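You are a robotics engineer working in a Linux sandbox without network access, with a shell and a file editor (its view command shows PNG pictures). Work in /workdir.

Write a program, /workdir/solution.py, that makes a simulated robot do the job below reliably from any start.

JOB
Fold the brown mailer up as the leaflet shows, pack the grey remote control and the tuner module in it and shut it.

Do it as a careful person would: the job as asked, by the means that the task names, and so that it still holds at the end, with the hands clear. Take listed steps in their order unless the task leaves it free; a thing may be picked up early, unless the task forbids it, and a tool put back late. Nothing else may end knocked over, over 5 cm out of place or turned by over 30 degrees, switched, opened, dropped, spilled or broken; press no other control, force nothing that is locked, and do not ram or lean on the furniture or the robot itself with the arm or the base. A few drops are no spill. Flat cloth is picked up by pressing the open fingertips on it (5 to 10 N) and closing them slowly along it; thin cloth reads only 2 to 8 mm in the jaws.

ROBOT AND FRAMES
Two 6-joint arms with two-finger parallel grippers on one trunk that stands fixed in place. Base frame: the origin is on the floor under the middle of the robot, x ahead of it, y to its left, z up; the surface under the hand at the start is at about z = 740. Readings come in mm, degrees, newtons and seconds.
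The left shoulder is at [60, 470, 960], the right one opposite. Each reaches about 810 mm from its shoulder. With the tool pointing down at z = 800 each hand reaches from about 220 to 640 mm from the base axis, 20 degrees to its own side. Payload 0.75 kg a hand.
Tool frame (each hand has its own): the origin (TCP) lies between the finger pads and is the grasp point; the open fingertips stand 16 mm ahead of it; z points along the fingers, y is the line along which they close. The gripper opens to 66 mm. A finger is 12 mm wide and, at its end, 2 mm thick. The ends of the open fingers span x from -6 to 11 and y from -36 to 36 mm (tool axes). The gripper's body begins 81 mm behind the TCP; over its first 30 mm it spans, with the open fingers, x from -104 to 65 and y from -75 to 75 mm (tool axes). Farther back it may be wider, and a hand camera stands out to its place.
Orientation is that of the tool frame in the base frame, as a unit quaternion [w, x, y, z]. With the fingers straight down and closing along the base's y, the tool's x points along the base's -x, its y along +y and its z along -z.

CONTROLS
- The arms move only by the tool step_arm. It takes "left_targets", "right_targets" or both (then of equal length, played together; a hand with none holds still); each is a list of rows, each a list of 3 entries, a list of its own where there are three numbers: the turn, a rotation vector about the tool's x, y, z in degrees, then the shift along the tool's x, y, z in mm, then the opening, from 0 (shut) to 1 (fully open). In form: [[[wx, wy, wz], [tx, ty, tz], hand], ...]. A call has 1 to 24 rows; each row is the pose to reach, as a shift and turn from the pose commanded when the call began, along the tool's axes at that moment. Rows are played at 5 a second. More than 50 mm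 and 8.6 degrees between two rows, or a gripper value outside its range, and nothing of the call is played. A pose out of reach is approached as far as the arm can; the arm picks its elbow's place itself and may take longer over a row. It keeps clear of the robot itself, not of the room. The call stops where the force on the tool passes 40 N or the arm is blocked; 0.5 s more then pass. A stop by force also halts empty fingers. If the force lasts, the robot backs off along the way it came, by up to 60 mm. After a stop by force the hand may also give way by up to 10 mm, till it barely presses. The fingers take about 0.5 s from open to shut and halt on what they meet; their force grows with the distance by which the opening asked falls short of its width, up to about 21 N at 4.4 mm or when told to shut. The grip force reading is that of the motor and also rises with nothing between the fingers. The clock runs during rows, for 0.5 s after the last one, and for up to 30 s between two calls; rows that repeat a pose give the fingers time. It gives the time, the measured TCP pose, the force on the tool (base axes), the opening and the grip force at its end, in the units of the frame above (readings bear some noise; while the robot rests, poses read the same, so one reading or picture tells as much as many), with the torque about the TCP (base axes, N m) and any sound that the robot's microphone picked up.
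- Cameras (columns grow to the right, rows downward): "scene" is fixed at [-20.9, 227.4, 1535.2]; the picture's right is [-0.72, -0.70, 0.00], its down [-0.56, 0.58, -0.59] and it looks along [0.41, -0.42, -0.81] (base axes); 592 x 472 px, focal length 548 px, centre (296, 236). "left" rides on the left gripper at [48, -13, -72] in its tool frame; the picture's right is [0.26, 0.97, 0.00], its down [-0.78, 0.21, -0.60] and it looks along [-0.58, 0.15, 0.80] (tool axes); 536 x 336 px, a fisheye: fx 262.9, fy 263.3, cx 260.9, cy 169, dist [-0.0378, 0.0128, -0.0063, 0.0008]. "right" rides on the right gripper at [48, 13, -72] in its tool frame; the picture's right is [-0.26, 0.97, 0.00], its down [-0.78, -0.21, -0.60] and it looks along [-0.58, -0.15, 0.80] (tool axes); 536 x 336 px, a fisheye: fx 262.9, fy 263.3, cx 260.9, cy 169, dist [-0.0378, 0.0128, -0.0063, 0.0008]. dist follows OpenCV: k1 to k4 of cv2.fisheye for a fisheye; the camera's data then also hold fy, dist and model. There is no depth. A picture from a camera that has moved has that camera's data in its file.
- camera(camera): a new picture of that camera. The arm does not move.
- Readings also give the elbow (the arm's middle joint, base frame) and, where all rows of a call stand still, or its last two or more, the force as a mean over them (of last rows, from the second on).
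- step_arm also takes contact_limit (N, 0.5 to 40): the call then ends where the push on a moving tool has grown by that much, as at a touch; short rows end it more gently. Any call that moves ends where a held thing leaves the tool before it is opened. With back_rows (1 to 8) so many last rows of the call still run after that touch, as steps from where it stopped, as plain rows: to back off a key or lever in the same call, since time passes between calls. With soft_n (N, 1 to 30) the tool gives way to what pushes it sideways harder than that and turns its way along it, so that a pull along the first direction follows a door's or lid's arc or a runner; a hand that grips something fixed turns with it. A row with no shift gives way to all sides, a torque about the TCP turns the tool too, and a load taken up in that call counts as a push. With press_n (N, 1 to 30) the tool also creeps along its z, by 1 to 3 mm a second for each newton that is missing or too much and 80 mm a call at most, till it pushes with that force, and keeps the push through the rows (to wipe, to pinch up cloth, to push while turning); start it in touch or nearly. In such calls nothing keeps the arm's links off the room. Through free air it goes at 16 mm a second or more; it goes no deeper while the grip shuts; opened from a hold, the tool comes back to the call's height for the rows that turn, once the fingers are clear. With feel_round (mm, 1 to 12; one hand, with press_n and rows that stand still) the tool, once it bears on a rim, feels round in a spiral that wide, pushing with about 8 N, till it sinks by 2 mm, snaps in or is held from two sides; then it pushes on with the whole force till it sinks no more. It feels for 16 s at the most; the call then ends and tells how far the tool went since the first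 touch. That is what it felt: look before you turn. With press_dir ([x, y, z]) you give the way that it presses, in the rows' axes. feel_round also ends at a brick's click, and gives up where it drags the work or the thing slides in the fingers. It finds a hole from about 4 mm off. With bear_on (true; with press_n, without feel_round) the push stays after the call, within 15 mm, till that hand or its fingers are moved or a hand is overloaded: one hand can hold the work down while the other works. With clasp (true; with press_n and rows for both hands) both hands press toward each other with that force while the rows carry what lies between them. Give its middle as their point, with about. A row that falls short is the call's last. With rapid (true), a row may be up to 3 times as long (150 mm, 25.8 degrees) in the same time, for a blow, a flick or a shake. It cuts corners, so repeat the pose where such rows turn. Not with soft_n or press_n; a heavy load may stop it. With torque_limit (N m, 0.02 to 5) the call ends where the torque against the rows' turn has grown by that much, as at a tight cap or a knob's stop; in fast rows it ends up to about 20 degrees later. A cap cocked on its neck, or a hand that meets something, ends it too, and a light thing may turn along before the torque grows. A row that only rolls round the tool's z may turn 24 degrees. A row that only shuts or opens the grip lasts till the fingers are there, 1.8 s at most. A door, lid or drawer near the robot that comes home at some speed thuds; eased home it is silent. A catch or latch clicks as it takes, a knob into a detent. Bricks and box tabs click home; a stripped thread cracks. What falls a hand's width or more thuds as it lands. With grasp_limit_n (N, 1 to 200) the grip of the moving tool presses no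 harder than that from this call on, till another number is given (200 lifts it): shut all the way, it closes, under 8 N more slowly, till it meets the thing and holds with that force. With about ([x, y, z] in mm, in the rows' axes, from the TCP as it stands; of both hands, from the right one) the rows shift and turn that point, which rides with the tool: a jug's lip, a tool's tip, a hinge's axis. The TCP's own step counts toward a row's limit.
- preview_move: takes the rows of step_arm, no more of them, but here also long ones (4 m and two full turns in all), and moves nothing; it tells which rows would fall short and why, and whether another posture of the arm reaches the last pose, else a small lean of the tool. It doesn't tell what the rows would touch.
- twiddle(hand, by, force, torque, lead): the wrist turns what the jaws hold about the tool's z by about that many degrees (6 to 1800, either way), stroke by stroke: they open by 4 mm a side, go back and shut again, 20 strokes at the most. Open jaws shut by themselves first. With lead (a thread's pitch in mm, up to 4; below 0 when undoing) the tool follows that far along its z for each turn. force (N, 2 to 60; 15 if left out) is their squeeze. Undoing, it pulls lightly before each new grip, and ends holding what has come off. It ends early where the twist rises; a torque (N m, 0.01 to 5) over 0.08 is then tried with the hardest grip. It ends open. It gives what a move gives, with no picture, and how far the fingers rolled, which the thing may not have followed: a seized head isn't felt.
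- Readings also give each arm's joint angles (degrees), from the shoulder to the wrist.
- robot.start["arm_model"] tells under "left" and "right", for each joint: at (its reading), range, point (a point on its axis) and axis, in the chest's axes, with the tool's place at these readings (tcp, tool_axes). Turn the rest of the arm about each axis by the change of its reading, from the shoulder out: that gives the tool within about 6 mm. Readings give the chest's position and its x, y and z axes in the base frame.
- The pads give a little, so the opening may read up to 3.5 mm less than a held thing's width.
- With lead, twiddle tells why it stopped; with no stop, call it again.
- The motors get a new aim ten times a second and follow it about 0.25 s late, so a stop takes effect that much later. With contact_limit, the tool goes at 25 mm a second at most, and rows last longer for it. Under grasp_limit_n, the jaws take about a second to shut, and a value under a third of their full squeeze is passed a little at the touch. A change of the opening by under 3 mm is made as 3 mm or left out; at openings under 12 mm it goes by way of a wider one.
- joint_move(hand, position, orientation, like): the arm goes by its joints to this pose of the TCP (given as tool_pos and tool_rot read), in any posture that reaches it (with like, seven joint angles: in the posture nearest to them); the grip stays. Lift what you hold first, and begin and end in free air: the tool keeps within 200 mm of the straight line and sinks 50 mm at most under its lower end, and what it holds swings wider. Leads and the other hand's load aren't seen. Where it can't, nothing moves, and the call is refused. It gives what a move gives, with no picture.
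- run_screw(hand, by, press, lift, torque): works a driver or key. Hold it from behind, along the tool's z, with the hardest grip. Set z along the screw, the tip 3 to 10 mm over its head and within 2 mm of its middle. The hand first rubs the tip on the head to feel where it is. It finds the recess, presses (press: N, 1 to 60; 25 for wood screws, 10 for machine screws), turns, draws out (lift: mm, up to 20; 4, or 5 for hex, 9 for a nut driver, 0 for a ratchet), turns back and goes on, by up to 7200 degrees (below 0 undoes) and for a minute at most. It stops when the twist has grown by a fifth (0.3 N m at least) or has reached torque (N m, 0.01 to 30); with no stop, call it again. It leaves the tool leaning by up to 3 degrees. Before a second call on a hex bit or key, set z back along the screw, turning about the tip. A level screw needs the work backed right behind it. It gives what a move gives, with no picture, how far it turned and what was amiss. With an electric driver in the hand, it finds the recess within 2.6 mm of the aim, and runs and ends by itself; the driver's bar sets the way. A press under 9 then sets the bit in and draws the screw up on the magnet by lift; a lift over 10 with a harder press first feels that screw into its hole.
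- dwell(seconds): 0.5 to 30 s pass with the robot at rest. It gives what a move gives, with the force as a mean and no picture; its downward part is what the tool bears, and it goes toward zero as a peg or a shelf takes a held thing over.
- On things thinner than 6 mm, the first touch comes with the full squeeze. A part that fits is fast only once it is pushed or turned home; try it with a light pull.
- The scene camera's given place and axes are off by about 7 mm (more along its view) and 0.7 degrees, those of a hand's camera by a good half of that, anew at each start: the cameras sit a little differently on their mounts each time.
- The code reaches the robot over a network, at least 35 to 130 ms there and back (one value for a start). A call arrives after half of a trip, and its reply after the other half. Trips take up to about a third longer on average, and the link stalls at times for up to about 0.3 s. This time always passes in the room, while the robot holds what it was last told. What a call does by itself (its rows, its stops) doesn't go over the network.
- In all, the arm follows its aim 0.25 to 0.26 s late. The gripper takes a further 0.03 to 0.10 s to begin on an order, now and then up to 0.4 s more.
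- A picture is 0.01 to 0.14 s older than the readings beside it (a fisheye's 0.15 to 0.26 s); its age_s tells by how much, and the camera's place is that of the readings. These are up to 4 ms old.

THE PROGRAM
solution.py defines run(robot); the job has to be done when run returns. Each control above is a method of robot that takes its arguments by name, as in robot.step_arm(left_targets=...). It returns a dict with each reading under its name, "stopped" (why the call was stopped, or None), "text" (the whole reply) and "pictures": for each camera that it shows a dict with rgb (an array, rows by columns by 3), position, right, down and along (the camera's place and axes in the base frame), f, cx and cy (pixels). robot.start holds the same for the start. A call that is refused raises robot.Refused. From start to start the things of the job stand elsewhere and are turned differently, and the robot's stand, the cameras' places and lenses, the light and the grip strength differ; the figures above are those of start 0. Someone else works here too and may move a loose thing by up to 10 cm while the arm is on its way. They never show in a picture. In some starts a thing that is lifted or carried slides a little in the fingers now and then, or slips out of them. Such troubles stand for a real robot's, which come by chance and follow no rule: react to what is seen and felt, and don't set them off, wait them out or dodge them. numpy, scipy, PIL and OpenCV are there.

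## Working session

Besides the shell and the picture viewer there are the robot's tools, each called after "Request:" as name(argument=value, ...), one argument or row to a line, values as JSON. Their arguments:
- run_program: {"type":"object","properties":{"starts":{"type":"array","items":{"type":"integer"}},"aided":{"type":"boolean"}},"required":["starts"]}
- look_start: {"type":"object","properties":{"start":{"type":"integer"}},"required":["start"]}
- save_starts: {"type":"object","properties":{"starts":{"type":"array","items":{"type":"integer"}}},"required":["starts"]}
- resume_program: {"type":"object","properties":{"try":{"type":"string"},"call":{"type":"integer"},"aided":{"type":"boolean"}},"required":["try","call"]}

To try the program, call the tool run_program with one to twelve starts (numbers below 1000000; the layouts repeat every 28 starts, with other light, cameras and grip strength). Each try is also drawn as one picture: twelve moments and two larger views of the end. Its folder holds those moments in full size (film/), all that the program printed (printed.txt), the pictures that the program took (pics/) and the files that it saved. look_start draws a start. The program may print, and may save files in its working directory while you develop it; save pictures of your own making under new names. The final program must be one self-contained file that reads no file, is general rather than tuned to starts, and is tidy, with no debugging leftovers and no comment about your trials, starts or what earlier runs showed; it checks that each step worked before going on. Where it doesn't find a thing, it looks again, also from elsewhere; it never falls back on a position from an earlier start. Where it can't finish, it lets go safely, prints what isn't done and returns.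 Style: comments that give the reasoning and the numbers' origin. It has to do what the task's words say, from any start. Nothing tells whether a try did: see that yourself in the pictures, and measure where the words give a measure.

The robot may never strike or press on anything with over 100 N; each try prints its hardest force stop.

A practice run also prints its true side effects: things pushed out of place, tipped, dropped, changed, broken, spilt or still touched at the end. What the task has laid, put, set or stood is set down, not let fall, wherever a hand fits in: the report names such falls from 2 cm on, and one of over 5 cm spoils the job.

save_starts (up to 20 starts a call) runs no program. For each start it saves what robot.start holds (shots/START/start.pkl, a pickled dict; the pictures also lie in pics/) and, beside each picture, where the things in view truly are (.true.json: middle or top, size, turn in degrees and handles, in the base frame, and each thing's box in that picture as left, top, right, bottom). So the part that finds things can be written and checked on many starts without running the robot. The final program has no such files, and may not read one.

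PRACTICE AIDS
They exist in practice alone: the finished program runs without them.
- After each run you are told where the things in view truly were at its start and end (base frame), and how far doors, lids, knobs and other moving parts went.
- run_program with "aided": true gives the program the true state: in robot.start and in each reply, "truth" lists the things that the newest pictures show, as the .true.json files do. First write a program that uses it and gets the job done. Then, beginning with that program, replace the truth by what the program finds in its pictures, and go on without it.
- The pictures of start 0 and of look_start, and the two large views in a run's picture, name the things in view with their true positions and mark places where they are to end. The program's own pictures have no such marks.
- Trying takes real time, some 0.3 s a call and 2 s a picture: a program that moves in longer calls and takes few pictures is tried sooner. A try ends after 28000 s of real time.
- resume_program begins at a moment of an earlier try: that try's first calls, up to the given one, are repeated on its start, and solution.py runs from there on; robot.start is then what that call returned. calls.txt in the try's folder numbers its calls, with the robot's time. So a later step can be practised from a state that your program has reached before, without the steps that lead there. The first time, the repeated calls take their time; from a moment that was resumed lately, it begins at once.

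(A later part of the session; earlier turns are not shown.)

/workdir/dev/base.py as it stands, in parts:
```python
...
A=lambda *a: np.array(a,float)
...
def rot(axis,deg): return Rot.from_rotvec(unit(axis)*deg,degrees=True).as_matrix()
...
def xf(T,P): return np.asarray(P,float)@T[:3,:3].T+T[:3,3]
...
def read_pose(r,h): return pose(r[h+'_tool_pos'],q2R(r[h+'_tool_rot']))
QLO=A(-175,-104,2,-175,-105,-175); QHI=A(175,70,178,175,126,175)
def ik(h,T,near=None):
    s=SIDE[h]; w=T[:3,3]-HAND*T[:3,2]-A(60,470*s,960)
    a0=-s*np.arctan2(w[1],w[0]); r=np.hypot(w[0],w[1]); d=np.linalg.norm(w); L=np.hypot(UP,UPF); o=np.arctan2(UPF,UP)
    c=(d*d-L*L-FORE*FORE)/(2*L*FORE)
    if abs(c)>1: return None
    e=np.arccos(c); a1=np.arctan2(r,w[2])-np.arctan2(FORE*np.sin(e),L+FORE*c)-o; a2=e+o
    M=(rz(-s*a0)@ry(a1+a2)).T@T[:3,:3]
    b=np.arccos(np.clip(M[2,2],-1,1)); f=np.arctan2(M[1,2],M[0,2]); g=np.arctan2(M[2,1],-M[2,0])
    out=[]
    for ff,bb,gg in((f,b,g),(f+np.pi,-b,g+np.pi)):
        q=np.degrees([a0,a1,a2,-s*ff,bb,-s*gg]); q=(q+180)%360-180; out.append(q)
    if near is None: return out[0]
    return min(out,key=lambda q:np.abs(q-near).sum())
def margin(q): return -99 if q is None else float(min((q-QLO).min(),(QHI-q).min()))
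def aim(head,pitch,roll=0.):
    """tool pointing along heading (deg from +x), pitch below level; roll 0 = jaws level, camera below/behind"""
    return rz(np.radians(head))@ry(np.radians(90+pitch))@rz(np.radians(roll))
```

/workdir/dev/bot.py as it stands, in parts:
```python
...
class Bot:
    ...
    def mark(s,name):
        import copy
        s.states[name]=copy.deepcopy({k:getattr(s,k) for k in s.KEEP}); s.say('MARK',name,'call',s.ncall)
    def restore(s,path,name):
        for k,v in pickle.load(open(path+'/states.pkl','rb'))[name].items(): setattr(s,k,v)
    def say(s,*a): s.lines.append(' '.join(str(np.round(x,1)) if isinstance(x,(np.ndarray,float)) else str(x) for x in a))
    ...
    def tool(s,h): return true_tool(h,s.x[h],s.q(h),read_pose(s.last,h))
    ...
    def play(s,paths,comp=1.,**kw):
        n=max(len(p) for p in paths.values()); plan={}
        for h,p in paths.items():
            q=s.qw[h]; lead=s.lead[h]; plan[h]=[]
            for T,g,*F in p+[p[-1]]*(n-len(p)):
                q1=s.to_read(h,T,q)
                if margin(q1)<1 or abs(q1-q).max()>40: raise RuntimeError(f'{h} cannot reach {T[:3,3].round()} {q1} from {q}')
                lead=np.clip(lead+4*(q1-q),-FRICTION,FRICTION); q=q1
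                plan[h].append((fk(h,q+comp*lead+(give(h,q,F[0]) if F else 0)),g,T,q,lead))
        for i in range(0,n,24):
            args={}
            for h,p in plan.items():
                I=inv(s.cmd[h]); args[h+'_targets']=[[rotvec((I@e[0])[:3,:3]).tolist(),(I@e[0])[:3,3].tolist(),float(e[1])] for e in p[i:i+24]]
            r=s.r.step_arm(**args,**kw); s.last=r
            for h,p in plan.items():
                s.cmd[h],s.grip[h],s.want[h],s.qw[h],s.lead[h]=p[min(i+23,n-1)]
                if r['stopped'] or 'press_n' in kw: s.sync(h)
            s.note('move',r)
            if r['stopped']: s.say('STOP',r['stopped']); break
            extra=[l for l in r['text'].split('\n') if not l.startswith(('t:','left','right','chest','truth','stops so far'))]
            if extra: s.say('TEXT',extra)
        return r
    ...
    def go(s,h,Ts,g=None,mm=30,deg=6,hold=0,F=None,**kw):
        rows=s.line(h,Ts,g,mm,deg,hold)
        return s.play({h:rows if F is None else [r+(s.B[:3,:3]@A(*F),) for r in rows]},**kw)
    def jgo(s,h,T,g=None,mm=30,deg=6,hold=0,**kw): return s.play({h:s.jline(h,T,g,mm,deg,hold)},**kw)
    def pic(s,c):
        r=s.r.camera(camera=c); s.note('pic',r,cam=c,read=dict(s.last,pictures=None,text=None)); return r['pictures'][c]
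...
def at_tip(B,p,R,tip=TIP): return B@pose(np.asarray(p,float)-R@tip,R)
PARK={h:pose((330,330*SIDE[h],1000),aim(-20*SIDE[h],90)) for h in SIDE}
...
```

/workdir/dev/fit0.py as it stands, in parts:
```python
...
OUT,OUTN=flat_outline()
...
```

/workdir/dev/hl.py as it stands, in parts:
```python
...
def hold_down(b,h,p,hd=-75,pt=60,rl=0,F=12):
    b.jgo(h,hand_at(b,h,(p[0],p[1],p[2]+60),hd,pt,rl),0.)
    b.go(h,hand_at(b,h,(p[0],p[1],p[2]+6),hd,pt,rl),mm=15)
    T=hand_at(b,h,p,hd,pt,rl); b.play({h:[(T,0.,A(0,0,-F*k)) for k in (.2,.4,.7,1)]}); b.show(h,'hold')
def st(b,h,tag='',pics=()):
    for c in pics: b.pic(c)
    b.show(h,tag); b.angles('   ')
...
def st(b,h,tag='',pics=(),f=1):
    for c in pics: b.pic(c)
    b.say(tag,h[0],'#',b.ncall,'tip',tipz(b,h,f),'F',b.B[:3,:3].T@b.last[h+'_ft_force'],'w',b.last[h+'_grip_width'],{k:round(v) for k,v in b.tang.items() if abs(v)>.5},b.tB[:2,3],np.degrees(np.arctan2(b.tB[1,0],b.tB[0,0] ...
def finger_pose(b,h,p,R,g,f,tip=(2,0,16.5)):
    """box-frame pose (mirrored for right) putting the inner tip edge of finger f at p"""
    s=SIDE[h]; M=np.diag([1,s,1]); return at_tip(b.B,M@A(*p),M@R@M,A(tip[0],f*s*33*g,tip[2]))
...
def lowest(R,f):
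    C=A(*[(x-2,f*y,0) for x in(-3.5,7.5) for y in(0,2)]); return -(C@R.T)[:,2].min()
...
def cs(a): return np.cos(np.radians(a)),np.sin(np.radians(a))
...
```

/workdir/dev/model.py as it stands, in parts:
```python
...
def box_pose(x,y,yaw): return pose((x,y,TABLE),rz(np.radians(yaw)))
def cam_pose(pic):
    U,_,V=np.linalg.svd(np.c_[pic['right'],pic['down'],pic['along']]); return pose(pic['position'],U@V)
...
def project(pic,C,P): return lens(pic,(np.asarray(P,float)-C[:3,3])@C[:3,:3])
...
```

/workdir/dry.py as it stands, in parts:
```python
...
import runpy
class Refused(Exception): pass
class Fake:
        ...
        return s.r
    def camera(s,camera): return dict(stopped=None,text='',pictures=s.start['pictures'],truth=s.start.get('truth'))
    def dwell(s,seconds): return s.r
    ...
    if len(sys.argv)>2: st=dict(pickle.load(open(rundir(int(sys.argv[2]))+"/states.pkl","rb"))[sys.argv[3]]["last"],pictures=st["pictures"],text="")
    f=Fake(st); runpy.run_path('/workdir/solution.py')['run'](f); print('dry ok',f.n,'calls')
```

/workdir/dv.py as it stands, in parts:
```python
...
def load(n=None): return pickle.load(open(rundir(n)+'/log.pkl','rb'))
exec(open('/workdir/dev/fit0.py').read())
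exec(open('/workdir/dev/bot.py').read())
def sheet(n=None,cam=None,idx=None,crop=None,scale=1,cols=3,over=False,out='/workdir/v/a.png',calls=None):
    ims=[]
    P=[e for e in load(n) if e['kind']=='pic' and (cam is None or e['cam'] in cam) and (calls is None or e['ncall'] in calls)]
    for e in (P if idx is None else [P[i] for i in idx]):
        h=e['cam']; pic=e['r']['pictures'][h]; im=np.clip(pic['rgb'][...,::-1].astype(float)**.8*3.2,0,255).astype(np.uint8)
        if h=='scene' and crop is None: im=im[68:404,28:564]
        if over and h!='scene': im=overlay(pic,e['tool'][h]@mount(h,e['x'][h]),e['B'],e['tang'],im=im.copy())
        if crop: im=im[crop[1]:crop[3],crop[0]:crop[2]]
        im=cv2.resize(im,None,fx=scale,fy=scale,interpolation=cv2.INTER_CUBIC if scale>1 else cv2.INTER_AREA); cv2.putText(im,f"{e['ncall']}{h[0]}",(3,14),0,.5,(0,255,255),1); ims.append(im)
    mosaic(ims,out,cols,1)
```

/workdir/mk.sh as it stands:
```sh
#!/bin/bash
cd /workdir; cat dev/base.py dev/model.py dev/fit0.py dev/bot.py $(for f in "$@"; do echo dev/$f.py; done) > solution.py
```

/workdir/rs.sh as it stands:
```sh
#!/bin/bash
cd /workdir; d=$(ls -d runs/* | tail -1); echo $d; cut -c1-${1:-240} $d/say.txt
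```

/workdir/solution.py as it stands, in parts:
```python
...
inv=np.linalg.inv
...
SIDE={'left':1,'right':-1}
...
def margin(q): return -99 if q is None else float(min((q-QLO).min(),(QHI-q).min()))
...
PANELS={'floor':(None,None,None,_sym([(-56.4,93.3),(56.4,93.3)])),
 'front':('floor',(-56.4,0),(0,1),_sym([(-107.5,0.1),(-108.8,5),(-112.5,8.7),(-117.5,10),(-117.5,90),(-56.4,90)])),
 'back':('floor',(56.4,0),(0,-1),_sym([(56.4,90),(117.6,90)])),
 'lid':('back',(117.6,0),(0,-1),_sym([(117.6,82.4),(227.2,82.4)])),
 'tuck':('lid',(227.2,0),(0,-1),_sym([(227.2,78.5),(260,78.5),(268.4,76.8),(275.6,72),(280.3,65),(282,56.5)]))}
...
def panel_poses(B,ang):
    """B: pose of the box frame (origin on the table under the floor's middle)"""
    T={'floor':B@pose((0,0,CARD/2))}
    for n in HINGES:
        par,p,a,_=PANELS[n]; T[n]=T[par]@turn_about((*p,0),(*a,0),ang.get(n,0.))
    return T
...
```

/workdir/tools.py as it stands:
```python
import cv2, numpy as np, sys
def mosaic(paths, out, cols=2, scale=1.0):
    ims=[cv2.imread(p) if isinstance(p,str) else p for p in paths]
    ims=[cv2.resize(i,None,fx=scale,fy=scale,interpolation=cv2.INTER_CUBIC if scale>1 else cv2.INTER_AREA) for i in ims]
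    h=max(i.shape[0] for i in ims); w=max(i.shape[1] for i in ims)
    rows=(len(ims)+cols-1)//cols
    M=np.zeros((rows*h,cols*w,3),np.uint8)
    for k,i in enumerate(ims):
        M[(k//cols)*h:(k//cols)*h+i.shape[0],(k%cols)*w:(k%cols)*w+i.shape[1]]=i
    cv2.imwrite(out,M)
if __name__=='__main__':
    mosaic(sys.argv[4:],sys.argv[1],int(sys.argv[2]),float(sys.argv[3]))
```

```bash
cd /workdir; ./rs.sh
```

```text
runs/013_start10
hold l # 45 tip [-1.  40.3  6.2] err [-0.8 -0.   1.8] F [-3.8  5.7 18.7] w 0.0 15.5
ARM 6 65 push r # 49 tip [-87.4 143.4   0.1] F [ -6.8 -15.6   8.3] w 42.0 {} [373.  -4.] 0.0
6 r # 50 tip [-89.1 141.6   4.5] F [-1.  -8.5 -5.6] w 42.0 {'fearR': 5} [373.  -4.] -1.0
12 r # 51 tip [-89.2 141.   10.7] F [ -2.  -10.1  -4.8] w 42.0 {'fearR': 12} [373.  -4.] -1.0
18 r # 52 tip [-89.5 138.9  17.2] F [-1.9 -9.7 -3.8] w 42.0 {'fearR': 19} [373.  -4.] -1.0
26 r # 53 tip [-89.3 132.6  29.6] F [ -3.  -10.1  -0.3] w 41.4 {'fearR': 34} [373.  -4.] -1.0
back r # 55 tip [-85.  150.5  25.3] F [ 4.9  4.4 -5.3] w 40.0 {'fearR': 12} [373.  -4.] -1.0
under r # 58 tip [-85.1 133.9   1.7] F [-4.  -5.2  1.9] w 40.3 {'fearR': 16} [373.  -4.] -1.0
fold 45 r # 59 tip [-85.9 122.1  24.2] F [-0.  -1.  -5.9] w 40.3 {'fearR': 44} [373.  -4.] -1.0
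  rel r # 61 tip [-85.  140.6  20.2] F [ 4.1  5.9 -4. ] w 40.0 {'fearR': 20} [373.  -4.] -1.0
fold 70 r # 62 tip [-86.  107.   35.9] F [-3.3 -4.9  1.3] w 40.0 {'fearR': 19} [373.  -4.] -1.0
  rel r # 64 tip [-84.9 140.4  20.1] F [ 4.6  5.4 -3.5] w 40.0 {'fearR': 19} [373.  -4.] -1.0
fold 90 r # 65 tip [-86.6  92.8  38.2] F [-4.  -5.3  1.6] w 40.0 {'fearR': 19} [373.  -4.] -1.0
  rel r # 67 tip [-84.4 139.4  20.2] F [ 5.1  3.5 -4.7] w 40.0 {'fearR': 19} [373.  -4.] -1.0
fold 110 r # 68 tip [-86.7  79.4  37.1] F [-5.6 -5.7  2.1] w 40.0 {'fearR': 19} [373.  -4.] -1.0
  rel r # 70 tip [-85.4 139.4  19.7] F [ 4.9  5.3 -4.9] w 40.0 {'fearR': 19} [373.  -4.] -1.0
fold 135 r # 71 tip [-86.8  64.5  27.9] F [-4.4 -5.9  2.8] w 40.0 {'fearR': 19} [373.  -4.] -1.0
  rel r # 73 tip [-85.5 140.1  20.2] F [ 4.7  4.4 -4.7] w 40.0 {'fearR': 19} [373.  -4.] -1.0
JAW 4 80 r # 78 tip [ 85.7 149.1   0.4] F [-9.9 -9.9  8.6] w 59.6 {'fearR': 19} [373.  -4.] -1.0
shut r # 79 tip [ 87.2 145.5   0.7] F [-3.9 -6.1  9.3] w 47.3 {'fearR': 19} [374.  -4.] -1.0
6 2.2 r # 80 tip [ 89.5 144.4   1.7] F [ 9.1  2.8 -4.8] w 38.9 {'fearR': 19, 'bearR': 2} [375.  -4.] 0.0
12 2.8 r # 81 tip [ 90.3 143.9   6.7] F [ 6.5 -0.2 -5.2] w 36.1 {'fearR': 19, 'bearR': 7} [375.  -4.] 0.0
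18 2.5 r # 82 tip [ 91.5 141.4  14.8] F [ 7.   0.7 -5.1] w 27.4 {'fearR': 19, 'bearR': 16} [375.  -3.] 1.0
26 2.4 r # 83 tip [ 91.2 138.5  23.4] F [ 5.3 -0.8 -3.6] w 21.6 {'fearR': 19, 'bearR': 25} [375.  -3.] 1.0
open r # 85 tip [ 91.2 161.2  20.6] F [-4.6 -3.7 -0.4] w 66.1 {'fearR': 19, 'bearR': 6} [375.  -3.] 1.0
ARM 6 55 push r # 91 tip [ -0.5 219.8   0.6] F [ -6.2 -16.4   5.7] w 28.6 {'fearR': 19, 'bearR': 6} [376.  -3.] 1.0
6 r # 92 tip [ -0.5 219.7   6.9] F [  4.4 -10.6  -4.5] w 28.6 {'fearR': 19, 'topR': 3, 'innerR': 3, 'bearR': 6} [376.  -2.] 1.0
12 r # 93 tip [ -0.2 219.   11.2] F [  2.8 -11.2  -5. ] w 28.6 {'fearR': 19, 'topR': 5, 'innerR': 5, 'bearR': 6} [376.  -2.] 1.0
18 r # 94 tip [-13.8 195.2  21.6] F [-1.1 -0.9 -4.3] w 26.0 {'fearR': 19, 'bearR': 6} [376.  -2.] 1.0
26 r # 95 tip [-10.6 192.8  30.9] F [ 0.4 -0.5 -5. ] w 26.0 {'fearR': 19, 'bearR': 6} [376.  -2.] 1.0
back r # 97 tip [ -0.9 227.3  25.5] F [ 5.8  2.7 -5.3] w 26.0 {'fearR': 19, 'bearR': 6} [376.  -2.] 1.0
```

```bash
cd /workdir; cat >> dev/hl.py <<'EOF'
def jaw_scoop(b,h,edge,d,R,F=4,g=.9,f=1,top=26):
    d=A(*d,0); e=A(*edge,lowest(R,f)); P=lambda a,z: finger_pose(b,h,e+d*a+A(0,0,z),R,g,f)
    b.jgo(h,P(-6,60),g); b.go(h,P(-6,6),mm=15); b.go(h,[P(-6,-.5),P(-1,-.5)],mm=2); st(b,h,f'JAW {F}',f=f)
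    b.play({h:[(P(-1,-.5),0.)]*2},grasp_limit_n=F); st(b,h,'shut',f=f)
    for aa in ([1,2,3,4,5,6,8,10],[12,14,16,18,20],range(22,top+1,2)):
        b.play({h:[(P(-1,a),0.) for a in aa]}); st(b,h,f"{aa[-1]} {b.last[h+'_grasp_force']}",f=f)
    b.play({h:[(P(-1,top),1.)]*2},grasp_limit_n=200); st(b,h,'open',[h],f=f)
EOF
cat > dev/e5.py <<'EOF'
def main(b):
    b.restore('/workdir/runs/008_start10','cal')
    hold_down(b,'left',(30,40,4)); h='right'
    jaw_scoop(b,h,(85,143),(0,-1),aim(-90,80,-90),top=30)
    R=aim(-90,60,-90); g=.8; P=lambda y,z: finger_pose(b,h,A(85,y,z+lowest(R,1)),R,g,1)
    b.go(h,P(160,20),g); b.go(h,[P(150,1),P(130,2)],mm=5); st(b,h,'under',[h])
    for a in (50,70,90,110,130,150,170):
        c,s=cs(a); r=30 if a<100 else 42; c0,s0=cs(a/2)
        b.go(h,[P(90+35*c0,35*s0),P(90+r*c+1.4*s,1.4+r*s-1.4*c-2)],mm=5,hold=2); st(b,h,'fold %d'%a,[h])
        b.go(h,[P(90+35*c0,35*s0),P(130,6)],mm=8,hold=2); st(b,h,'  rel',[h])
    b.go(h,P(150,100)); st(b,h,'  rel',[h])
    jaw_scoop(b,h,(-117.5,35),(1,0),aim(0,82,-90),5,top=34)
    b.mark('fw')
EOF
./mk.sh hl e5; python3 dry.py 10 8 cal
```

```text
dry ok 36 calls
```

Request:
resume_program(
  try="008_start10",
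  call=42,
  aided=true,
)

```text
start 10: the program ran to its end; ended at 191 s after 54 calls; force stops 0; side effects: mailer is still touched; picture: runs/014_start10/film.png
truly, at the start (base frame, mm): brown mailer middle [372.0, -4.0, 741.0], turned -90.0 degrees; grey remote control middle [371.0, -353.0, 749.0], turned 87.0 degrees; brown mailer inside top [376.0, -3.0, 743.0], turned -90.0 degrees; tuner module middle [395.0, 300.0, 748.0], turned 51.0 degrees; brown mailer right front ear middle [287.0, -119.0, 741.0], turned to -0.0 degrees (shut 90.0, open 0.0); brown mailer right outer wall middle [372.0, -128.0, 741.0], turned to -0.0 degrees (shut 90.0, open 0.0); brown mailer right wall top middle [373.0, -161.0, 741.0], turned to 0.0 degrees (shut 90.0, open 0.0); brown mailer right inner wall middle [373.0, -195.0, 741.0], turned to 0.0 degrees (shut 90.0, open 0.0); brown mailer left front ear middle [285.0, 111.0, 741.0], turned to -0.0 degrees (shut 90.0, open 0.0); brown mailer front wall middle [285.0, -4.0, 741.0], turned to 0.0 degrees (shut 90.0, open 0.0); brown mailer left outer wall middle [371.0, 120.0, 741.0], turned to -0.0 degrees (shut 90.0, open 0.0); brown mailer right back ear middle [458.0, -118.0, 741.0], turned to 0.0 degrees (shut 90.0, open 0.0); brown mailer left wall top middle [370.0, 154.0, 741.0], turned to 0.0 degrees (shut 90.0, open 0.0); brown mailer left inner wall middle [370.0, 188.0, 741.0], turned to 0.0 degrees (shut 90.0, open 0.0); brown mailer back wall middle [459.0, -3.0, 741.0], turned to -0.0 degrees (shut 90.0, open 0.0); brown mailer left back ear middle [456.0, 112.0, 741.0], turned to 0.0 degrees (shut 90.0, open 0.0)
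truly, at the end (base frame, mm): brown mailer middle [375.0, -4.0, 741.0], turned -88.0 degrees; grey remote control middle [371.0, -353.0, 749.0], turned 87.0 degrees; brown mailer inside top [379.0, -4.0, 743.0], turned -88.0 degrees; tuner module middle [395.0, 300.0, 748.0], turned 51.0 degrees; brown mailer front wall middle [289.0, -8.0, 742.0], turned to -0.0 degrees (shut 90.0, open 0.0); brown mailer back wall middle [462.0, -1.0, 741.0], turned to 0.0 degrees (shut 90.0, open 0.0); brown mailer left outer wall middle [370.0, 119.0, 742.0], turned to 0.0 degrees (shut 90.0, open 0.0); brown mailer left back ear middle [456.0, 114.0, 742.0], turned to 0.0 degrees (shut 90.0, open 0.0); brown mailer right front ear middle [294.0, -122.0, 742.0], turned to -0.0 degrees (shut 90.0, open 0.0); brown mailer left wall top middle [369.0, 153.0, 742.0], turned to -0.0 degrees (shut 90.0, open 0.0); brown mailer left front ear middle [285.0, 107.0, 741.0], turned to 0.0 degrees (shut 90.0, open 0.0); brown mailer right outer wall middle [380.0, -128.0, 742.0], turned to 0.1 degrees (shut 90.0, open 0.0); brown mailer left inner wall middle [368.0, 187.0, 742.0], turned to -0.0 degrees (shut 90.0, open 0.0); brown mailer right back ear middle [464.0, -95.0, 766.0], turned to 81.1 degrees (shut 90.0, open 0.0); brown mailer lid middle [548.0, 2.0, 742.0], turned to -0.0 degrees (shut 90.0, open 0.0); brown mailer left lid wing middle [544.0, 107.0, 742.0], turned to 0.0 degrees (shut 90.0, open 0.0)
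truly, parts that move: brown mailer right front ear turns from 90 (shut) to 0 (open) degrees: -0 at the start, -0 to -0 on the way, -0 at the end; brown mailer right outer wall turns from 90 (shut) to 0 (open) degrees: -0 at the start, -0 to 0.2 on the way, 0.1 at the end; brown mailer right wall top turns from 90 (shut) to 0 (open) degrees: 0 at the start, 0 to 0 on the way, -0 at the end; brown mailer right inner wall turns from 90 (shut) to 0 (open) degrees: 0 at the start, 0 to 0 on the way, -0 at the end; brown mailer left front ear turns from 90 (shut) to 0 (open) degrees: -0 at the start, -0 to -0 on the way, 0 at the end; brown mailer front wall turns from 90 (shut) to 0 (open) degrees: 0 at the start, 0 to 6.2 on the way, -0 at the end; brown mailer left outer wall turns from 90 (shut) to 0 (open) degrees: -0 at the start, -0 to -0 on the way, 0 at the end; brown mailer right back ear turns from 90 (shut) to 0 (open) degrees: 0 at the start, 0 to 172 on the way, 81.1 at the end
```

```bash
cd /workdir; ./rs.sh
```

```text
runs/014_start10
hold l # 45 tip [29.8 40.4  6.3] err [-0.   0.1  1.9] F [-2.6  4.1 18.1] w 0.0 15.5
JAW 4 r # 48 tip [ 84.  147.2   0.6] F [-10.   -8.5   8.9] w 59.4 {} [372.  -4.] 0.0
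shut r # 49 tip [ 86.2 143.5   0.4] F [-3.7 -6.2  7.6] w 44.5 {} [372.  -4.] 1.0
10 2.8 r # 50 tip [ 88.6 142.6   3.1] F [ 5.9 -0.1 -5. ] w 31.9 {'bearR': 3} [374.  -4.] 1.0
20 2.0 r # 51 tip [ 90.1 140.   15.7] F [ 5.2  0.9 -4.1] w 26.6 {'bearR': 17} [374.  -4.] 2.0
30 1.9 r # 52 tip [ 90.5 135.3  26.9] F [ 0.8 -4.6 -3.8] w 14.0 {'bearR': 30} [374.  -4.] 2.0
open r # 54 tip [ 91.5 162.3  24.1] F [-0.7 -0.8  0.5] w 66.1 {'bearR': 9} [374.  -4.] 2.0
under r # 57 tip [ 85.5 134.2   1.1] F [-7.8 -6.1  5.2] w 53.2 {'bearR': 13} [374.  -4.] 2.0
fold 50 r # 59 tip [ 82.9 115.1  13.5] F [-2.8 -3.2 -3.6] w 53.2 {'bearR': 42} [374.  -4.] 2.0
  rel r # 61 tip [ 83.3 129.2   3.1] F [2.7 1.5 0.9] w 52.9 {'bearR': 20} [374.  -4.] 2.0
fold 70 r # 63 tip [ 83.9 104.1  24.1] F [-7.9 -6.7  1. ] w 53.5 {'bearR': 61} [374.  -4.] 2.0
  rel r # 65 tip [ 84.5 130.1   4.6] F [1.9 1.5 2.7] w 52.9 {'bearR': 29} [374.  -4.] 2.0
fold 90 r # 67 tip [85.5 96.1 26.6] F [-6.5 -7.   2.2] w 53.2 {'bearR': 78} [374.  -4.] 2.0
  rel r # 69 tip [ 83.8 128.3   5.5] F [1.6 1.7 2. ] w 52.9 {'bearR': 38} [375.  -4.] 2.0
fold 110 r # 71 tip [84.  79.4 38.4] F [-8.2 -6.6  0.8] w 53.2 {'bearR': 108} [375.  -4.] 2.0
  rel r # 73 tip [ 84.5 128.8   6.5] F [1.5 2.2 2.5] w 52.9 {'bearR': 55} [375.  -4.] 2.0
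fold 130 r # 75 tip [85.1 67.4 30.6] F [-7.6 -6.6  2.9] w 53.2 {'bearR': 130} [375.  -4.] 2.0
  rel r # 77 tip [ 85.4 129.4   6.6] F [0.6 0.8 1.7] w 52.9 {'bearR': 68} [375.  -4.] 2.0
fold 150 r # 79 tip [85.3 57.2 19.6] F [-7.5 -7.1  2.6] w 53.2 {'bearR': 154} [375.  -4.] 2.0
  rel r # 81 tip [ 83.  130.5   3.4] F [1.9 2.  1.4] w 52.9 {'bearR': 81} [375.  -4.] 2.0
fold 170 r # 83 tip [87.1 52.9  9. ] F [-8.6 -7.8  5.8] w 53.2 {'bearR': 172} [375.  -4.] 2.0
  rel r # 85 tip [ 82.7 129.6   3.2] F [ 2.5  2.  -0.3] w 52.9 {'bearR': 82} [375.  -4.] 2.0
  rel r # 87 tip [ 83.8 150.3  96.4] F [ 0.2  0.2 -3.9] w 52.9 {'bearR': 81} [375.  -4.] 2.0
JAW 5 r # 90 tip [-123.8   35.8    0.6] F [-4.7 -5.3  6. ] w 59.4 {'bearR': 81} [375.  -4.] 2.0
shut r # 91 tip [-113.9   31.4    0.5] F [-6.2 -2.2  3.6] w 20.7 {'bearR': 81} [375.  -4.] 2.0
10 3.8 r # 92 tip [-113.7   31.6    7.1] F [-2.9  5.2 -6.4] w 16.2 {'front': 6, 'bearR': 81} [375.  -4.] 2.0
20 14.5 r # 93 tip [-88.5  36.9  22.2] F [-0.4 -0.2 -3.8] w 0.0 {'bearR': 81} [375.  -4.] 2.0
34 14.1 r # 94 tip [-87.4  36.8  34.7] F [ 0.8  2.6 -4. ] w 0.0 {'bearR': 81} [375.  -4.] 2.0
open r # 96 tip [-120.8   36.6   30.9] F [ 0.   2.  -4.2] w 65.5 {'bearR': 81} [375.  -4.] 2.0
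MARK fw call 96
```

```bash
cd /workdir; cat > an2.py <<'EOF'
from dv import *
ims=[]
for s in range(28):
    st=pickle.load(open(f'shots/{s}/start_t.pkl','rb')); pic=st['pictures']['scene']; C=cam_pose(pic)
    k=4.; xs=np.arange(860,80,-k); ys=np.arange(620,-620,-k); X,Y=np.meshgrid(xs,ys,indexing='ij')
    uv=project(pic,C,np.stack([X,Y,0*X+740],-1)).astype(np.float32)
    im=cv2.remap(cv2.GaussianBlur(pic['rgb'][...,::-1].copy(),(0,0),.7),uv[...,0],uv[...,1],cv2.INTER_LINEAR)
    px=lambda P:np.c_[(620-P[:,1])/k,(860-P[:,0])/k].round().astype(int)
    t=st['truth']; t=t['things'] if isinstance(t,dict) else t
    for p in px(xf(box_pose(365,0,0),np.c_[OUT,0*OUT[:,0]])): cv2.circle(im,tuple(p),0,(0,255,255),1)
    for x in t:
        if x['name'] in('grey remote control','tuner module') or 'leaf' in x['name']:
            a,b=x['size'][:2]; P=xf(box_pose(*x['centre'][:2],x['yaw']),A([-a,-b,0],[a,-b,0],[a,b,0],[-a,b,0])/2); cv2.polylines(im,[px(P)],True,(0,0,255),1)
    cv2.putText(im,str(s),(2,14),0,.5,(255,255,255),1); ims.append(im)
mosaic(ims,'v/a.png',5,1)
EOF
python3 an2.py
```

```text
(no output)
```

View /workdir/v/a.png

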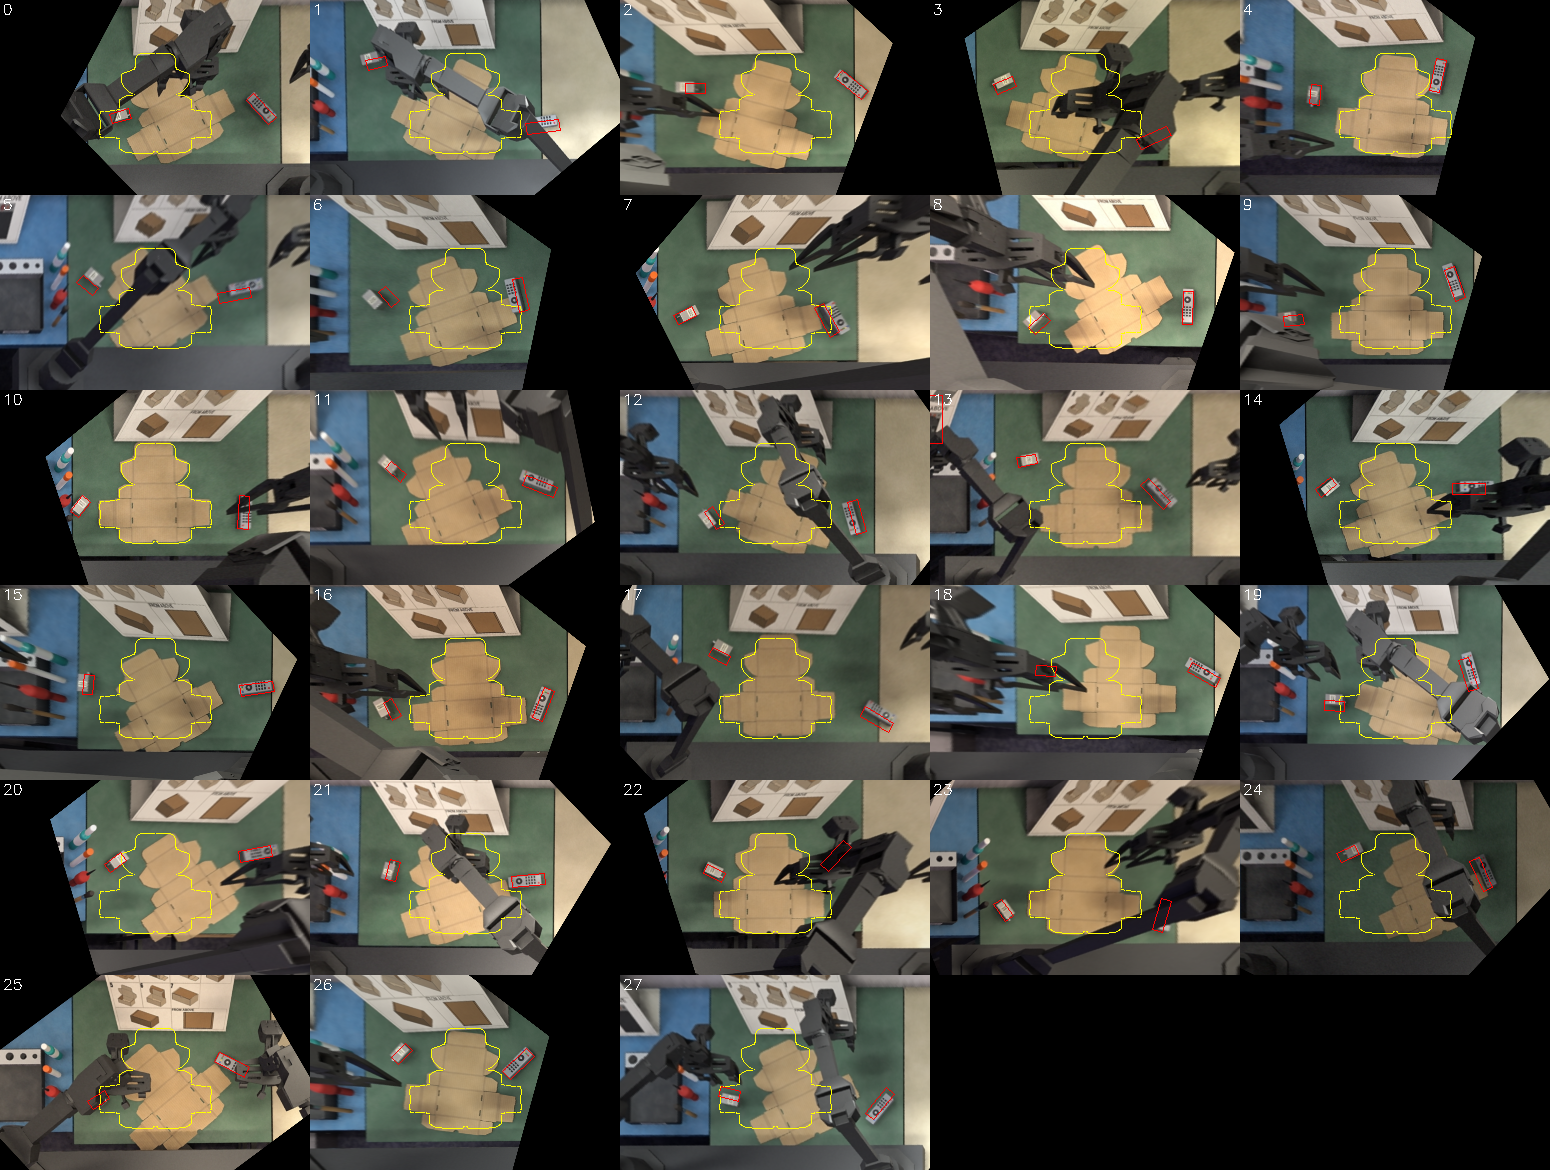

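```bash
cd /workdir; cat > an3.py <<'EOF'
from dv import *
ims=[]
for s in (0,3,10,14,17,18,11,24):
    st=pickle.load(open(f'shots/{s}/start_t.pkl','rb')); pic=st['pictures']['scene']; C=cam_pose(pic); print(s,C[:3,3].round())
    k=2.; xs=np.arange(260,20,-k); ys=np.arange(560,-560,-k); X,Y=np.meshgrid(xs,ys,indexing='ij')
    uv=project(pic,C,np.stack([X,Y,0*X+833],-1)).astype(np.float32)
    im=cv2.remap(np.clip(pic['rgb'][...,::-1].astype(float)**.8*4,0,255).astype(np.uint8),uv[...,0],uv[...,1],cv2.INTER_LINEAR)
    for x in (100,150,200): im[int((260-x)/k),::6]=(0,255,255)
    cv2.putText(im,str(s),(2,14),0,.5,(255,255,255),1); ims.append(im)
mosaic(ims,'v/a.png',2,1)
EOF
python3 an3.py
```

```text
0 [ -21.  227. 1535.]
3 [ 234.  593. 1530.]
10 [ 149.  666. 1411.]
14 [ 261.  631. 1427.]
17 [-272.  753. 1973.]
18 [ 170. -870. 1362.]
11 [-255. -376. 1522.]
24 [-137. -703. 1864.]
```

View /workdir/v/a.png

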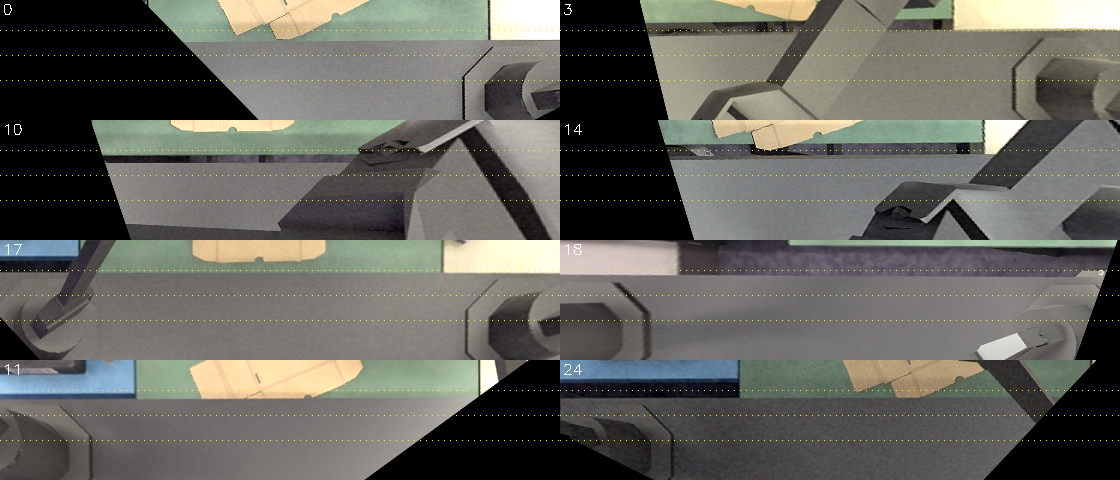

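```bash
cd /workdir; cat > clear.py <<'EOF'
"""Rough gripper shape and clearances, for dry runs and overlays."""
def _box(x,y,z,step=6.):
    ax=[np.linspace(a,b,max(2,int((b-a)/step)+1)) for a,b in(x,y,z)]; G=np.stack(np.meshgrid(*ax,indexing='ij'),-1); m=np.zeros(G.shape[:3],bool)
    m[[0,-1]]=True; m[:,[0,-1]]=True; m[:,:,[0,-1]]=True; return G[m]
def _finger(z0,z1):
    out=[]
    for z in np.arange(z0,z1,-3.):
        yi=np.interp(-z,[-16.5,50,74],[0,7,9]); yo=np.interp(-z,[-16.5,18,50,74],[2,20,31,40]); xa=np.interp(-z,[-16.5,50],[-3.5,-27]); xb=np.interp(-z,[-16.5,50],[7.5,28])
        out.append(_box((xa,xb),(yi,yo),(z,z+.01),4.))
    return np.concatenate(out)
FTIP,FROOT=_finger(16.5,-25),_finger(-25,-82)
BODY=np.concatenate([_box((-36,28),(-52,52),(-108,-76)),_box((-104,-36),(-21,21),(-128,-84)),_box((-28,28),(-32,32),(-225,-108),9)])
def shape(h,g):
    cam=_box((30,65),(-13*SIDE[h]-17,-13*SIDE[h]+17),(-100,-70))
    fs=lambda F:np.concatenate([(F+[0,33*g,0])*[1,s,1] for s in(1,-1)])
    return {'tip':fs(FTIP),'root':fs(FROOT),'body':np.concatenate([BODY,cam])}
def poly_dist(P,poly):
    poly=np.array(poly,float); a=poly; e=np.roll(poly,-1,0)-a; d=P[:,None,:2]-a; t=np.clip((d*e).sum(-1)/(e*e).sum(-1),0,1)
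    r=np.linalg.norm(d-t[...,None]*e,axis=-1).min(1)
    cr=((a[:,1]>P[:,None,1])!=((a+e)[:,1]>P[:,None,1]))&(d[...,0]<e[:,0]*d[...,1]/np.where(e[:,1]==0,1e-9,e[:,1]))
    return np.hypot(np.where(cr.sum(1)%2,0,r),P[:,2])-1.4
def clearances(B,ang,Ts,gs,hands):
    from scipy.spatial import cKDTree
    T=panel_poses(B,ang); out={}; W={h:{k:xf(Ts[h],v) for k,v in shape(h,gs[h]).items()} for h in SIDE}
    for h in hands:
        for k,P in W[h].items():
            if k=='tip': continue
            out[h[0]+k,'table']=P[:,2].min()-740; out[h[0]+k,'deck']=np.hypot(np.maximum(P[:,0]-185,0),np.maximum(P[:,2]-833,0)).min()
            for n in PANELS:
                Q=xf(inv(T[n]),P); Q=Q[abs(Q[:,2])<15]
                if len(Q): out[h[0]+k,n]=poly_dist(Q,PANELS[n][3]).min()
    al={h:np.concatenate(list(W[h].values())) for h in SIDE}
    out['l','r']=cKDTree(al['left']).query(al['right'][::2],distance_upper_bound=60)[0].min()
    return out
def draw_shape(im,pic,C,T,h,g,scale=1):
    for k,P in shape(h,g).items():
        for u in project(pic,C,xf(T,P[::3])): cv2.circle(im,tuple(((u+.5)*scale).astype(int)),0,{'tip':(0,0,255),'root':(0,255,0),'body':(255,255,0)}[k],1)
def render(B,ang,Ts,gs,views=((200,25),(270,10),(180,85)),size=420,k=1.0,at=(0,0,70)):
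    ims=[]; T=panel_poses(B,ang)
    for az,el in views:
        R=aim(az+180,el,0); R=np.c_[-R[:,1],R[:,0],R[:,2]]; c=xf(B,at); im=np.full((size,size,3),255,np.uint8); it=[]
        pr=lambda P:((P-c)@R)
        for n in PANELS:
            P=np.array(PANELS[n][3],float); Q=pr(xf(T[n],np.c_[P,0*P[:,0]])); it.append((Q[:,2].mean(),Q))
        for d,Q in sorted(it,key=lambda a:-a[0]): u=(Q[:,:2]*k+size/2).astype(np.int32); cv2.fillPoly(im,[u],(150,200,230)); cv2.polylines(im,[u],True,(40,70,120),1,cv2.LINE_AA)
        for h in SIDE:
            for kk,P in shape(h,gs[h]).items():
                for u in (pr(xf(Ts[h],P[::2]))[:,:2]*k+size/2).astype(int): cv2.circle(im,tuple(u),0,(200,0,0) if h=='left' else (0,0,200),1)
        ims.append(im)
    return ims
EOF
echo "exec(open('/workdir/clear.py').read())" >> dv.py
python3 - <<'EOF'
import re
s=open('/workdir/dev/bot.py').read()
s=s.replace("""        for i in range(0,n,24):
            args={}""","""        if hasattr(s.r,'check'): s.r.check(s,plan)
        for i in range(0,n,24):
            args={}""")
open('/workdir/dev/bot.py','w').write(s)
s=open('/workdir/dry.py').read()
s=s.replace("""    def camera(s,camera)""","""    def check(s,b,plan):
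        if not CHECK: return
        n=len(next(iter(plan.values()))); worst={}
        for i in sorted(set(list(range(0,n,2))+[n-1])):
            Ts=dict(b.want); gs=dict(b.grip)
            for h in plan: Ts[h]=plan[h][i][2]; gs[h]=plan[h][i][1]
            for k,v in clearances(b.B,b.ang,Ts,gs,list(plan)).items():
                if v<worst.get(k,(1e9,))[0]: worst[k]=(v,i)
        bad=[f'{a}/{c}:{v:.0f}@{i}' for (a,c),(v,i) in worst.items() if v<(15 if a=='l' else 8)]
        m=min(margin(e[3]) for p in plan.values() for e in p)
        import inspect; fr=[f'{f.function}:{f.lineno}' for f in inspect.stack() if f.function not in('check','play','go','jgo','run','<module>')][:2]
        if bad or m<8: print(b.ncall,fr,n,' '.join(bad),f'margin {m:.0f}' if m<8 else '')
    def snap(s,b): SNAPS.extend(render(b.B,b.ang,b.want,b.grip))
    def camera(s,camera)""")
s=s.replace("class Refused","CHECK=os.environ.get('CHECK','1')=='1'; SNAPS=[]\nclass Refused")
s=s.replace("f=Fake(st); runpy.run_path('/workdir/solution.py')['run'](f); print('dry ok',f.n,'calls')","""f=Fake(st)
    try: runpy.run_path('/workdir/solution.py')['run'](f); print('dry ok',f.n,'calls')
    finally:
        if SNAPS: mosaic(SNAPS,'/workdir/v/b.png',3,1)""")
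open('/workdir/dry.py','w').write(s)
EOF
cat > dev/hl.py <<'EOF'
def cs(a): return np.cos(np.radians(a)),np.sin(np.radians(a))
OTHER={'left':'right','right':'left'}; LR={'left':'L','right':'R'}
def dry(b): return hasattr(b.r,'check')
def snap(b):
    if dry(b): b.r.snap(b)
def tipz(b,h,f=1):
    return xf(inv(b.B)@b.tool(h),A(2,f*SIDE[h]*(b.last[h+'_grip_width']/2+1),16.5))*[1,SIDE[h],1]
def st(b,h,tag='',pics=(),f=1):
    for c in pics: b.pic(c)
    now={k:round(v) for k,v in b.tang.items()}; old=getattr(b,'shown',{}); b.shown=now
    b.say(tag,h[0],'#%d'%b.ncall,'tip',tipz(b,h,f).round(1),'F',(b.B[:3,:3].T@b.last[h+'_ft_force']).round(),'w',b.last[h+'_grip_width'],' '.join(f'{k}={v}' for k,v in now.items() if v!=old.get(k,0)),'B',b.tB[:2,3].round(),round(np.degrees(np.arctan2(b.tB[1,0],b.tB[0,0]))))
def track(b):
    if not dry(b): b.B=b.tB.copy(); b.ang=dict(b.tang)
def fp(b,h,p,R,g=0.,f=0):
    """box-frame pose (given for the left side, mirrored for the right) putting the inner tip edge of finger f at p"""
    s=SIDE[h]; M=np.diag([1,s,1]); return at_tip(b.B,M@A(*p),M@R@M,A(2,f*s*33*g,16.5))
def force(b,h,F): return b.B[:3,:3]@(A(*F)*[1,SIDE[h],1])
def lowest(R,f):
    C=A(*[(x-2,f*y,0) for x in(-3.5,7.5) for y in(0,2)]); return -(C@R.T)[:,2].min()
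def up(b,h,dz,g=None):
    T=b.want[h].copy(); T[2,3]+=dz; b.go(h,T,g)
def park(b,h): up(b,h,80); b.jgo(h,PARK[h])
def hold_down(b,h,p,R=aim(-90,60,0),F=12,g=0.):
    b.jgo(h,fp(b,h,(p[0],p[1],p[2]+80),R),g)
    b.go(h,fp(b,h,(p[0],p[1],p[2]+6),R),mm=15)
    T=fp(b,h,p,R); b.play({h:[(T,g,A(0,0,-F*k)) for k in (.2,.4,.7,1)]}); st(b,h,'hold',f=0)
def let_go(b,h):
    b.play({h:[(b.want[h],b.grip[h],A(0,0,-12*k)) for k in (.6,.3,0)]}); up(b,h,80)
def scoop(b,h,edge,d,L,R,f=1,F=4,top=45):
    """friction lift of a flap of length L; returns P(a,z): finger pose a inward of the hinge"""
    d=A(*d,0); e=A(*edge,lowest(R,f)); P=lambda a,z,g=1.: fp(b,h,e+d*(a+L)+A(0,0,z),R,g,f); ff=force(b,h,d*F*.7)
    b.jgo(h,P(-L-6,80),1.); b.go(h,P(-L-6,6),mm=15); b.go(h,[P(-L-6,-.5),P(-L-1,-.5)],mm=2); st(b,h,'scoop',f=f)
    b.play({h:[(P(-L+3,-.5),0.,ff*k) for k in(.5,1)]},grasp_limit_n=F); st(b,h,' shut',f=f)
    for aa in ([1,2,3,4,5,6,8,10],range(12,25,2),range(27,top+1,3)):
        b.play({h:[(P(-L*cs(a)[0]+3,L*cs(a)[1]),0.,ff) for a in aa]}); st(b,h,f" {aa[-1]} {b.last[h+'_grasp_force']}",f=f)
    return P
def fold(b,h,P,r,a0,a1,g=.8):
    b.play({h:[(P(-r*cs(a0)[0]-4,r*cs(a0)[1],g),g)]*2},grasp_limit_n=200); st(b,h,' free')
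    b.go(h,[P(-r*cs(a)[0]-1.4*cs(a)[1],r*cs(a)[1]-1.4*cs(a)[0],g) for a in np.arange(a0+10,a1+1,10)],g,mm=8,hold=2); st(b,h,' folded',[h])
EOF
cat > dev/e6.py <<'EOF'
def front_wall(b):
    hold_down(b,'left',(32,45,4)); h='right'
    P=scoop(b,h,(-117.5,40),(1,0),61,aim(0,82,-90))
    fold(b,h,P,48,40,160); b.ang['front']=81
    b.go(h,[P(20,50,.8),P(-10,75,.8),P(-10,120,.8)]); st(b,h,'front',[h])
    let_go(b,'left')
def back_wall(b):
    track(b); h='left'; b.jgo(h,fp(b,h,(85,150,100),aim(-90,80,-90)))
    hold_down(b,'right',(0,10,4))
    P=scoop(b,h,(82,143),(0,-1),53,aim(-90,80,-90))
    fold(b,h,P,42,40,160); b.ang['bearL']=81
    b.go(h,[P(10,45,.8),P(-10,70,.8)]); st(b,h,'ear',[h]); track(b)
    b.mark('ear')
    u,v=35,30
    def G(a,lean):
        c,s=cs(a); return fp(b,h,(56.4+u*c-v*s,90,1.4+u*s+v*c),aim(0,90-lean,180))
    T=G(0,-10); T[2,3]+=50; b.jgo(h,T,.5); b.go(h,G(0,-10),mm=15,hold=1); b.go(h,G(0,-10),0.,hold=3); st(b,h,'pinch',[h],f=0)
    for a0 in (0,30,60):
        b.ang['back']=a0+15
        b.go(h,[G(a,-10+40*a/90) for a in range(a0+5,a0+31,5)],hold=1); st(b,h,f'swing {a0+30}',[h],f=0)
    b.ang['back']=90; b.go(h,G(90,30)); snap(b)
    b.play({h:[(G(90,30),0.,A(0,0,-10*k)) for k in (.3,.6,1)]}); st(b,h,'press',[h,'right','scene'],f=0)
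    let_go(b,'right'); st(b,'right','free',['right'])
def main(b):
    b.restore('/workdir/runs/008_start10','cal')
    front_wall(b); b.mark('front'); back_wall(b); b.mark('back')
EOF
./mk.sh hl e6; time python3 dry.py 10 8 cal
```

```text
53 ['fold:359', 'front_wall:363'] 26 l/r:1@20 
56 ['front_wall:364', 'main:385'] 6 l/r:2@0 Traceback (most recent call last):
  File "/workdir/dry.py", line 42, in <module>
    try: runpy.run_path('/workdir/solution.py')['run'](f); print('dry ok',f.n,'calls')
         ~~~~~~~~~~~~~~~~~~~~~~~~~~~~~~~~~~~~~~~~~~~~~^^^
  File "/workdir/solution.py", line 319, in run
    try: main(b)
         ~~~~^^^
  File "/workdir/solution.py", line 385, in main
    front_wall(b); b.mark('front'); back_wall(b); b.mark('back')
                                    ~~~~~~~~~^^^
  File "/workdir/solution.py", line 368, in back_wall
    hold_down(b,'right',(0,10,4))
    ~~~~~~~~~^^^^^^^^^^^^^^^^^^^^
  File "/workdir/solution.py", line 344, in hold_down
    b.jgo(h,fp(b,h,(p[0],p[1],p[2]+80),R),g)
    ~~~~~^^^^^^^^^^^^^^^^^^^^^^^^^^^^^^^^^^^
  File "/workdir/solution.py", line 256, in jgo
    def jgo(s,h,T,g=None,mm=30,deg=6,hold=0,**kw): return s.play({h:s.jline(h,T,g,mm,deg,hold)},**kw)
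                                                          ~~~~~~^^^^^^^^^^^^^^^^^^^^^^^^^^^^^^^^^^^^^
  File "/workdir/solution.py", line 220, in play
    if margin(q1)<1 or abs(q1-q).max()>40: raise RuntimeError(f'{h} cannot reach {T[:3,3].round()} {q1} from {q}')
                                           ^^^^^^^^^^^^^^^^^^^^^^^^^^^^^^^^^^^^^^^^^^^^^^^^^^^^^^^^^^^^^^^^^^^^^^^
RuntimeError: right cannot reach [450.  55. 942.] [ 52.39360705  34.32451838  83.68175265 -46.62046436  -1.31101433  80.18915295] from [  52.74848652   34.25091901   83.40322607 -101.01246051    2.55415053  139.83525221]

real	0m1.325s
user	0m1.407s
sys	0m0.056s
```

```bash
cd /workdir; python3 - <<'EOF'
s=open('dev/base.py').read()
s=s.replace("""    if near is None: return out[0]
    return min(out,key=lambda q:np.abs(q-near).sum())""","    return out[0]").replace("QLO=A(-175,-104,2,-175,-105,-175)","QLO=A(-175,-104,2,-175,6,-175)")
open('dev/base.py','w').write(s)
s=open('dev/hl.py').read()
s=s.replace("P=lambda a,z,g=1.: fp(b,h,e+d*(a+L)+A(0,0,z),R,g,f)","P=lambda a,z,g=1.,lean=0: fp(b,h,e+d*(a+L)+A(0,0,z),rot(d,lean)@R,g,f)")
s=s.replace("def fold(b,h,P,r,a0,a1,g=.8):","def fold(b,h,P,r,a0,a1,g=.8,lean=0):").replace("r*cs(a)[1]-1.4*cs(a)[0],g) for","r*cs(a)[1]-1.4*cs(a)[0],g,lean*min(1,(a-a0)/70)) for")
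open('dev/hl.py','w').write(s)
s=open('dev/e6.py').read()
s=s.replace("fold(b,h,P,48,40,160)","fold(b,h,P,48,40,160,.6,-25)").replace("[P(20,50,.8),P(-10,75,.8),P(-10,120,.8)]","[P(20,50,.6,-25),P(-10,75,.6,-25),P(-10,120,.6,-25)]").replace("    let_go(b,'left')","    b.jgo(h,PARK[h]); let_go(b,'left')")
open('dev/e6.py','w').write(s)
EOF
sed -i 's/runpy.run_path(.\/workdir\/solution.py.)\[.run.\](f); print(.dry ok.,f.n,.calls.)/&\n    except Exception as e:\n        import traceback; print([f"{x.name}:{x.lineno}" for x in traceback.extract_tb(e.__traceback__)][2:],repr(e))/' dry.py
./mk.sh hl e6; python3 dry.py 10 8 cal
```

```text
73 ['fold:358', 'back_wall:369'] 15 l/r:2@10 
75 ['back_wall:370', 'main:384'] 4 l/r:2@0 
77 ['back_wall:375', 'main:384'] 30 l/r:13@20 
82 ['back_wall:378', 'main:384'] 7 l/r:12@6 
84 ['back_wall:378', 'main:384'] 7 l/r:10@6 
86 ['back_wall:378', 'main:384'] 7 l/r:10@0 
88 ['back_wall:379', 'main:384'] 1 l/r:10@0 
89 ['back_wall:380', 'main:384'] 3 l/r:10@0 
93 ['let_go:347', 'back_wall:381'] 3 rbody/lid:3@0 rbody/wingR:3@0 l/r:10@0 
94 ['up:340', 'let_go:347'] 3 rbody/lid:3@0 rbody/tuck:3@2 rbody/wingR:3@0 
dry ok 42 calls
```

```bash
cd /workdir; sed -i "s/hold_down(b,'right',(0,10,4))/hold_down(b,'right',(0,50,4),aim(-80,65,0))/" dev/e6.py; ./mk.sh hl e6; python3 dry.py 10 8 cal
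```

```text
93 ['let_go:347', 'back_wall:381'] 3 rbody/lid:5@0 rbody/wingR:8@0 
94 ['up:340', 'let_go:347'] 3 rbody/lid:5@0 rbody/tuck:5@2 rbody/wingR:8@0 
dry ok 42 calls
```

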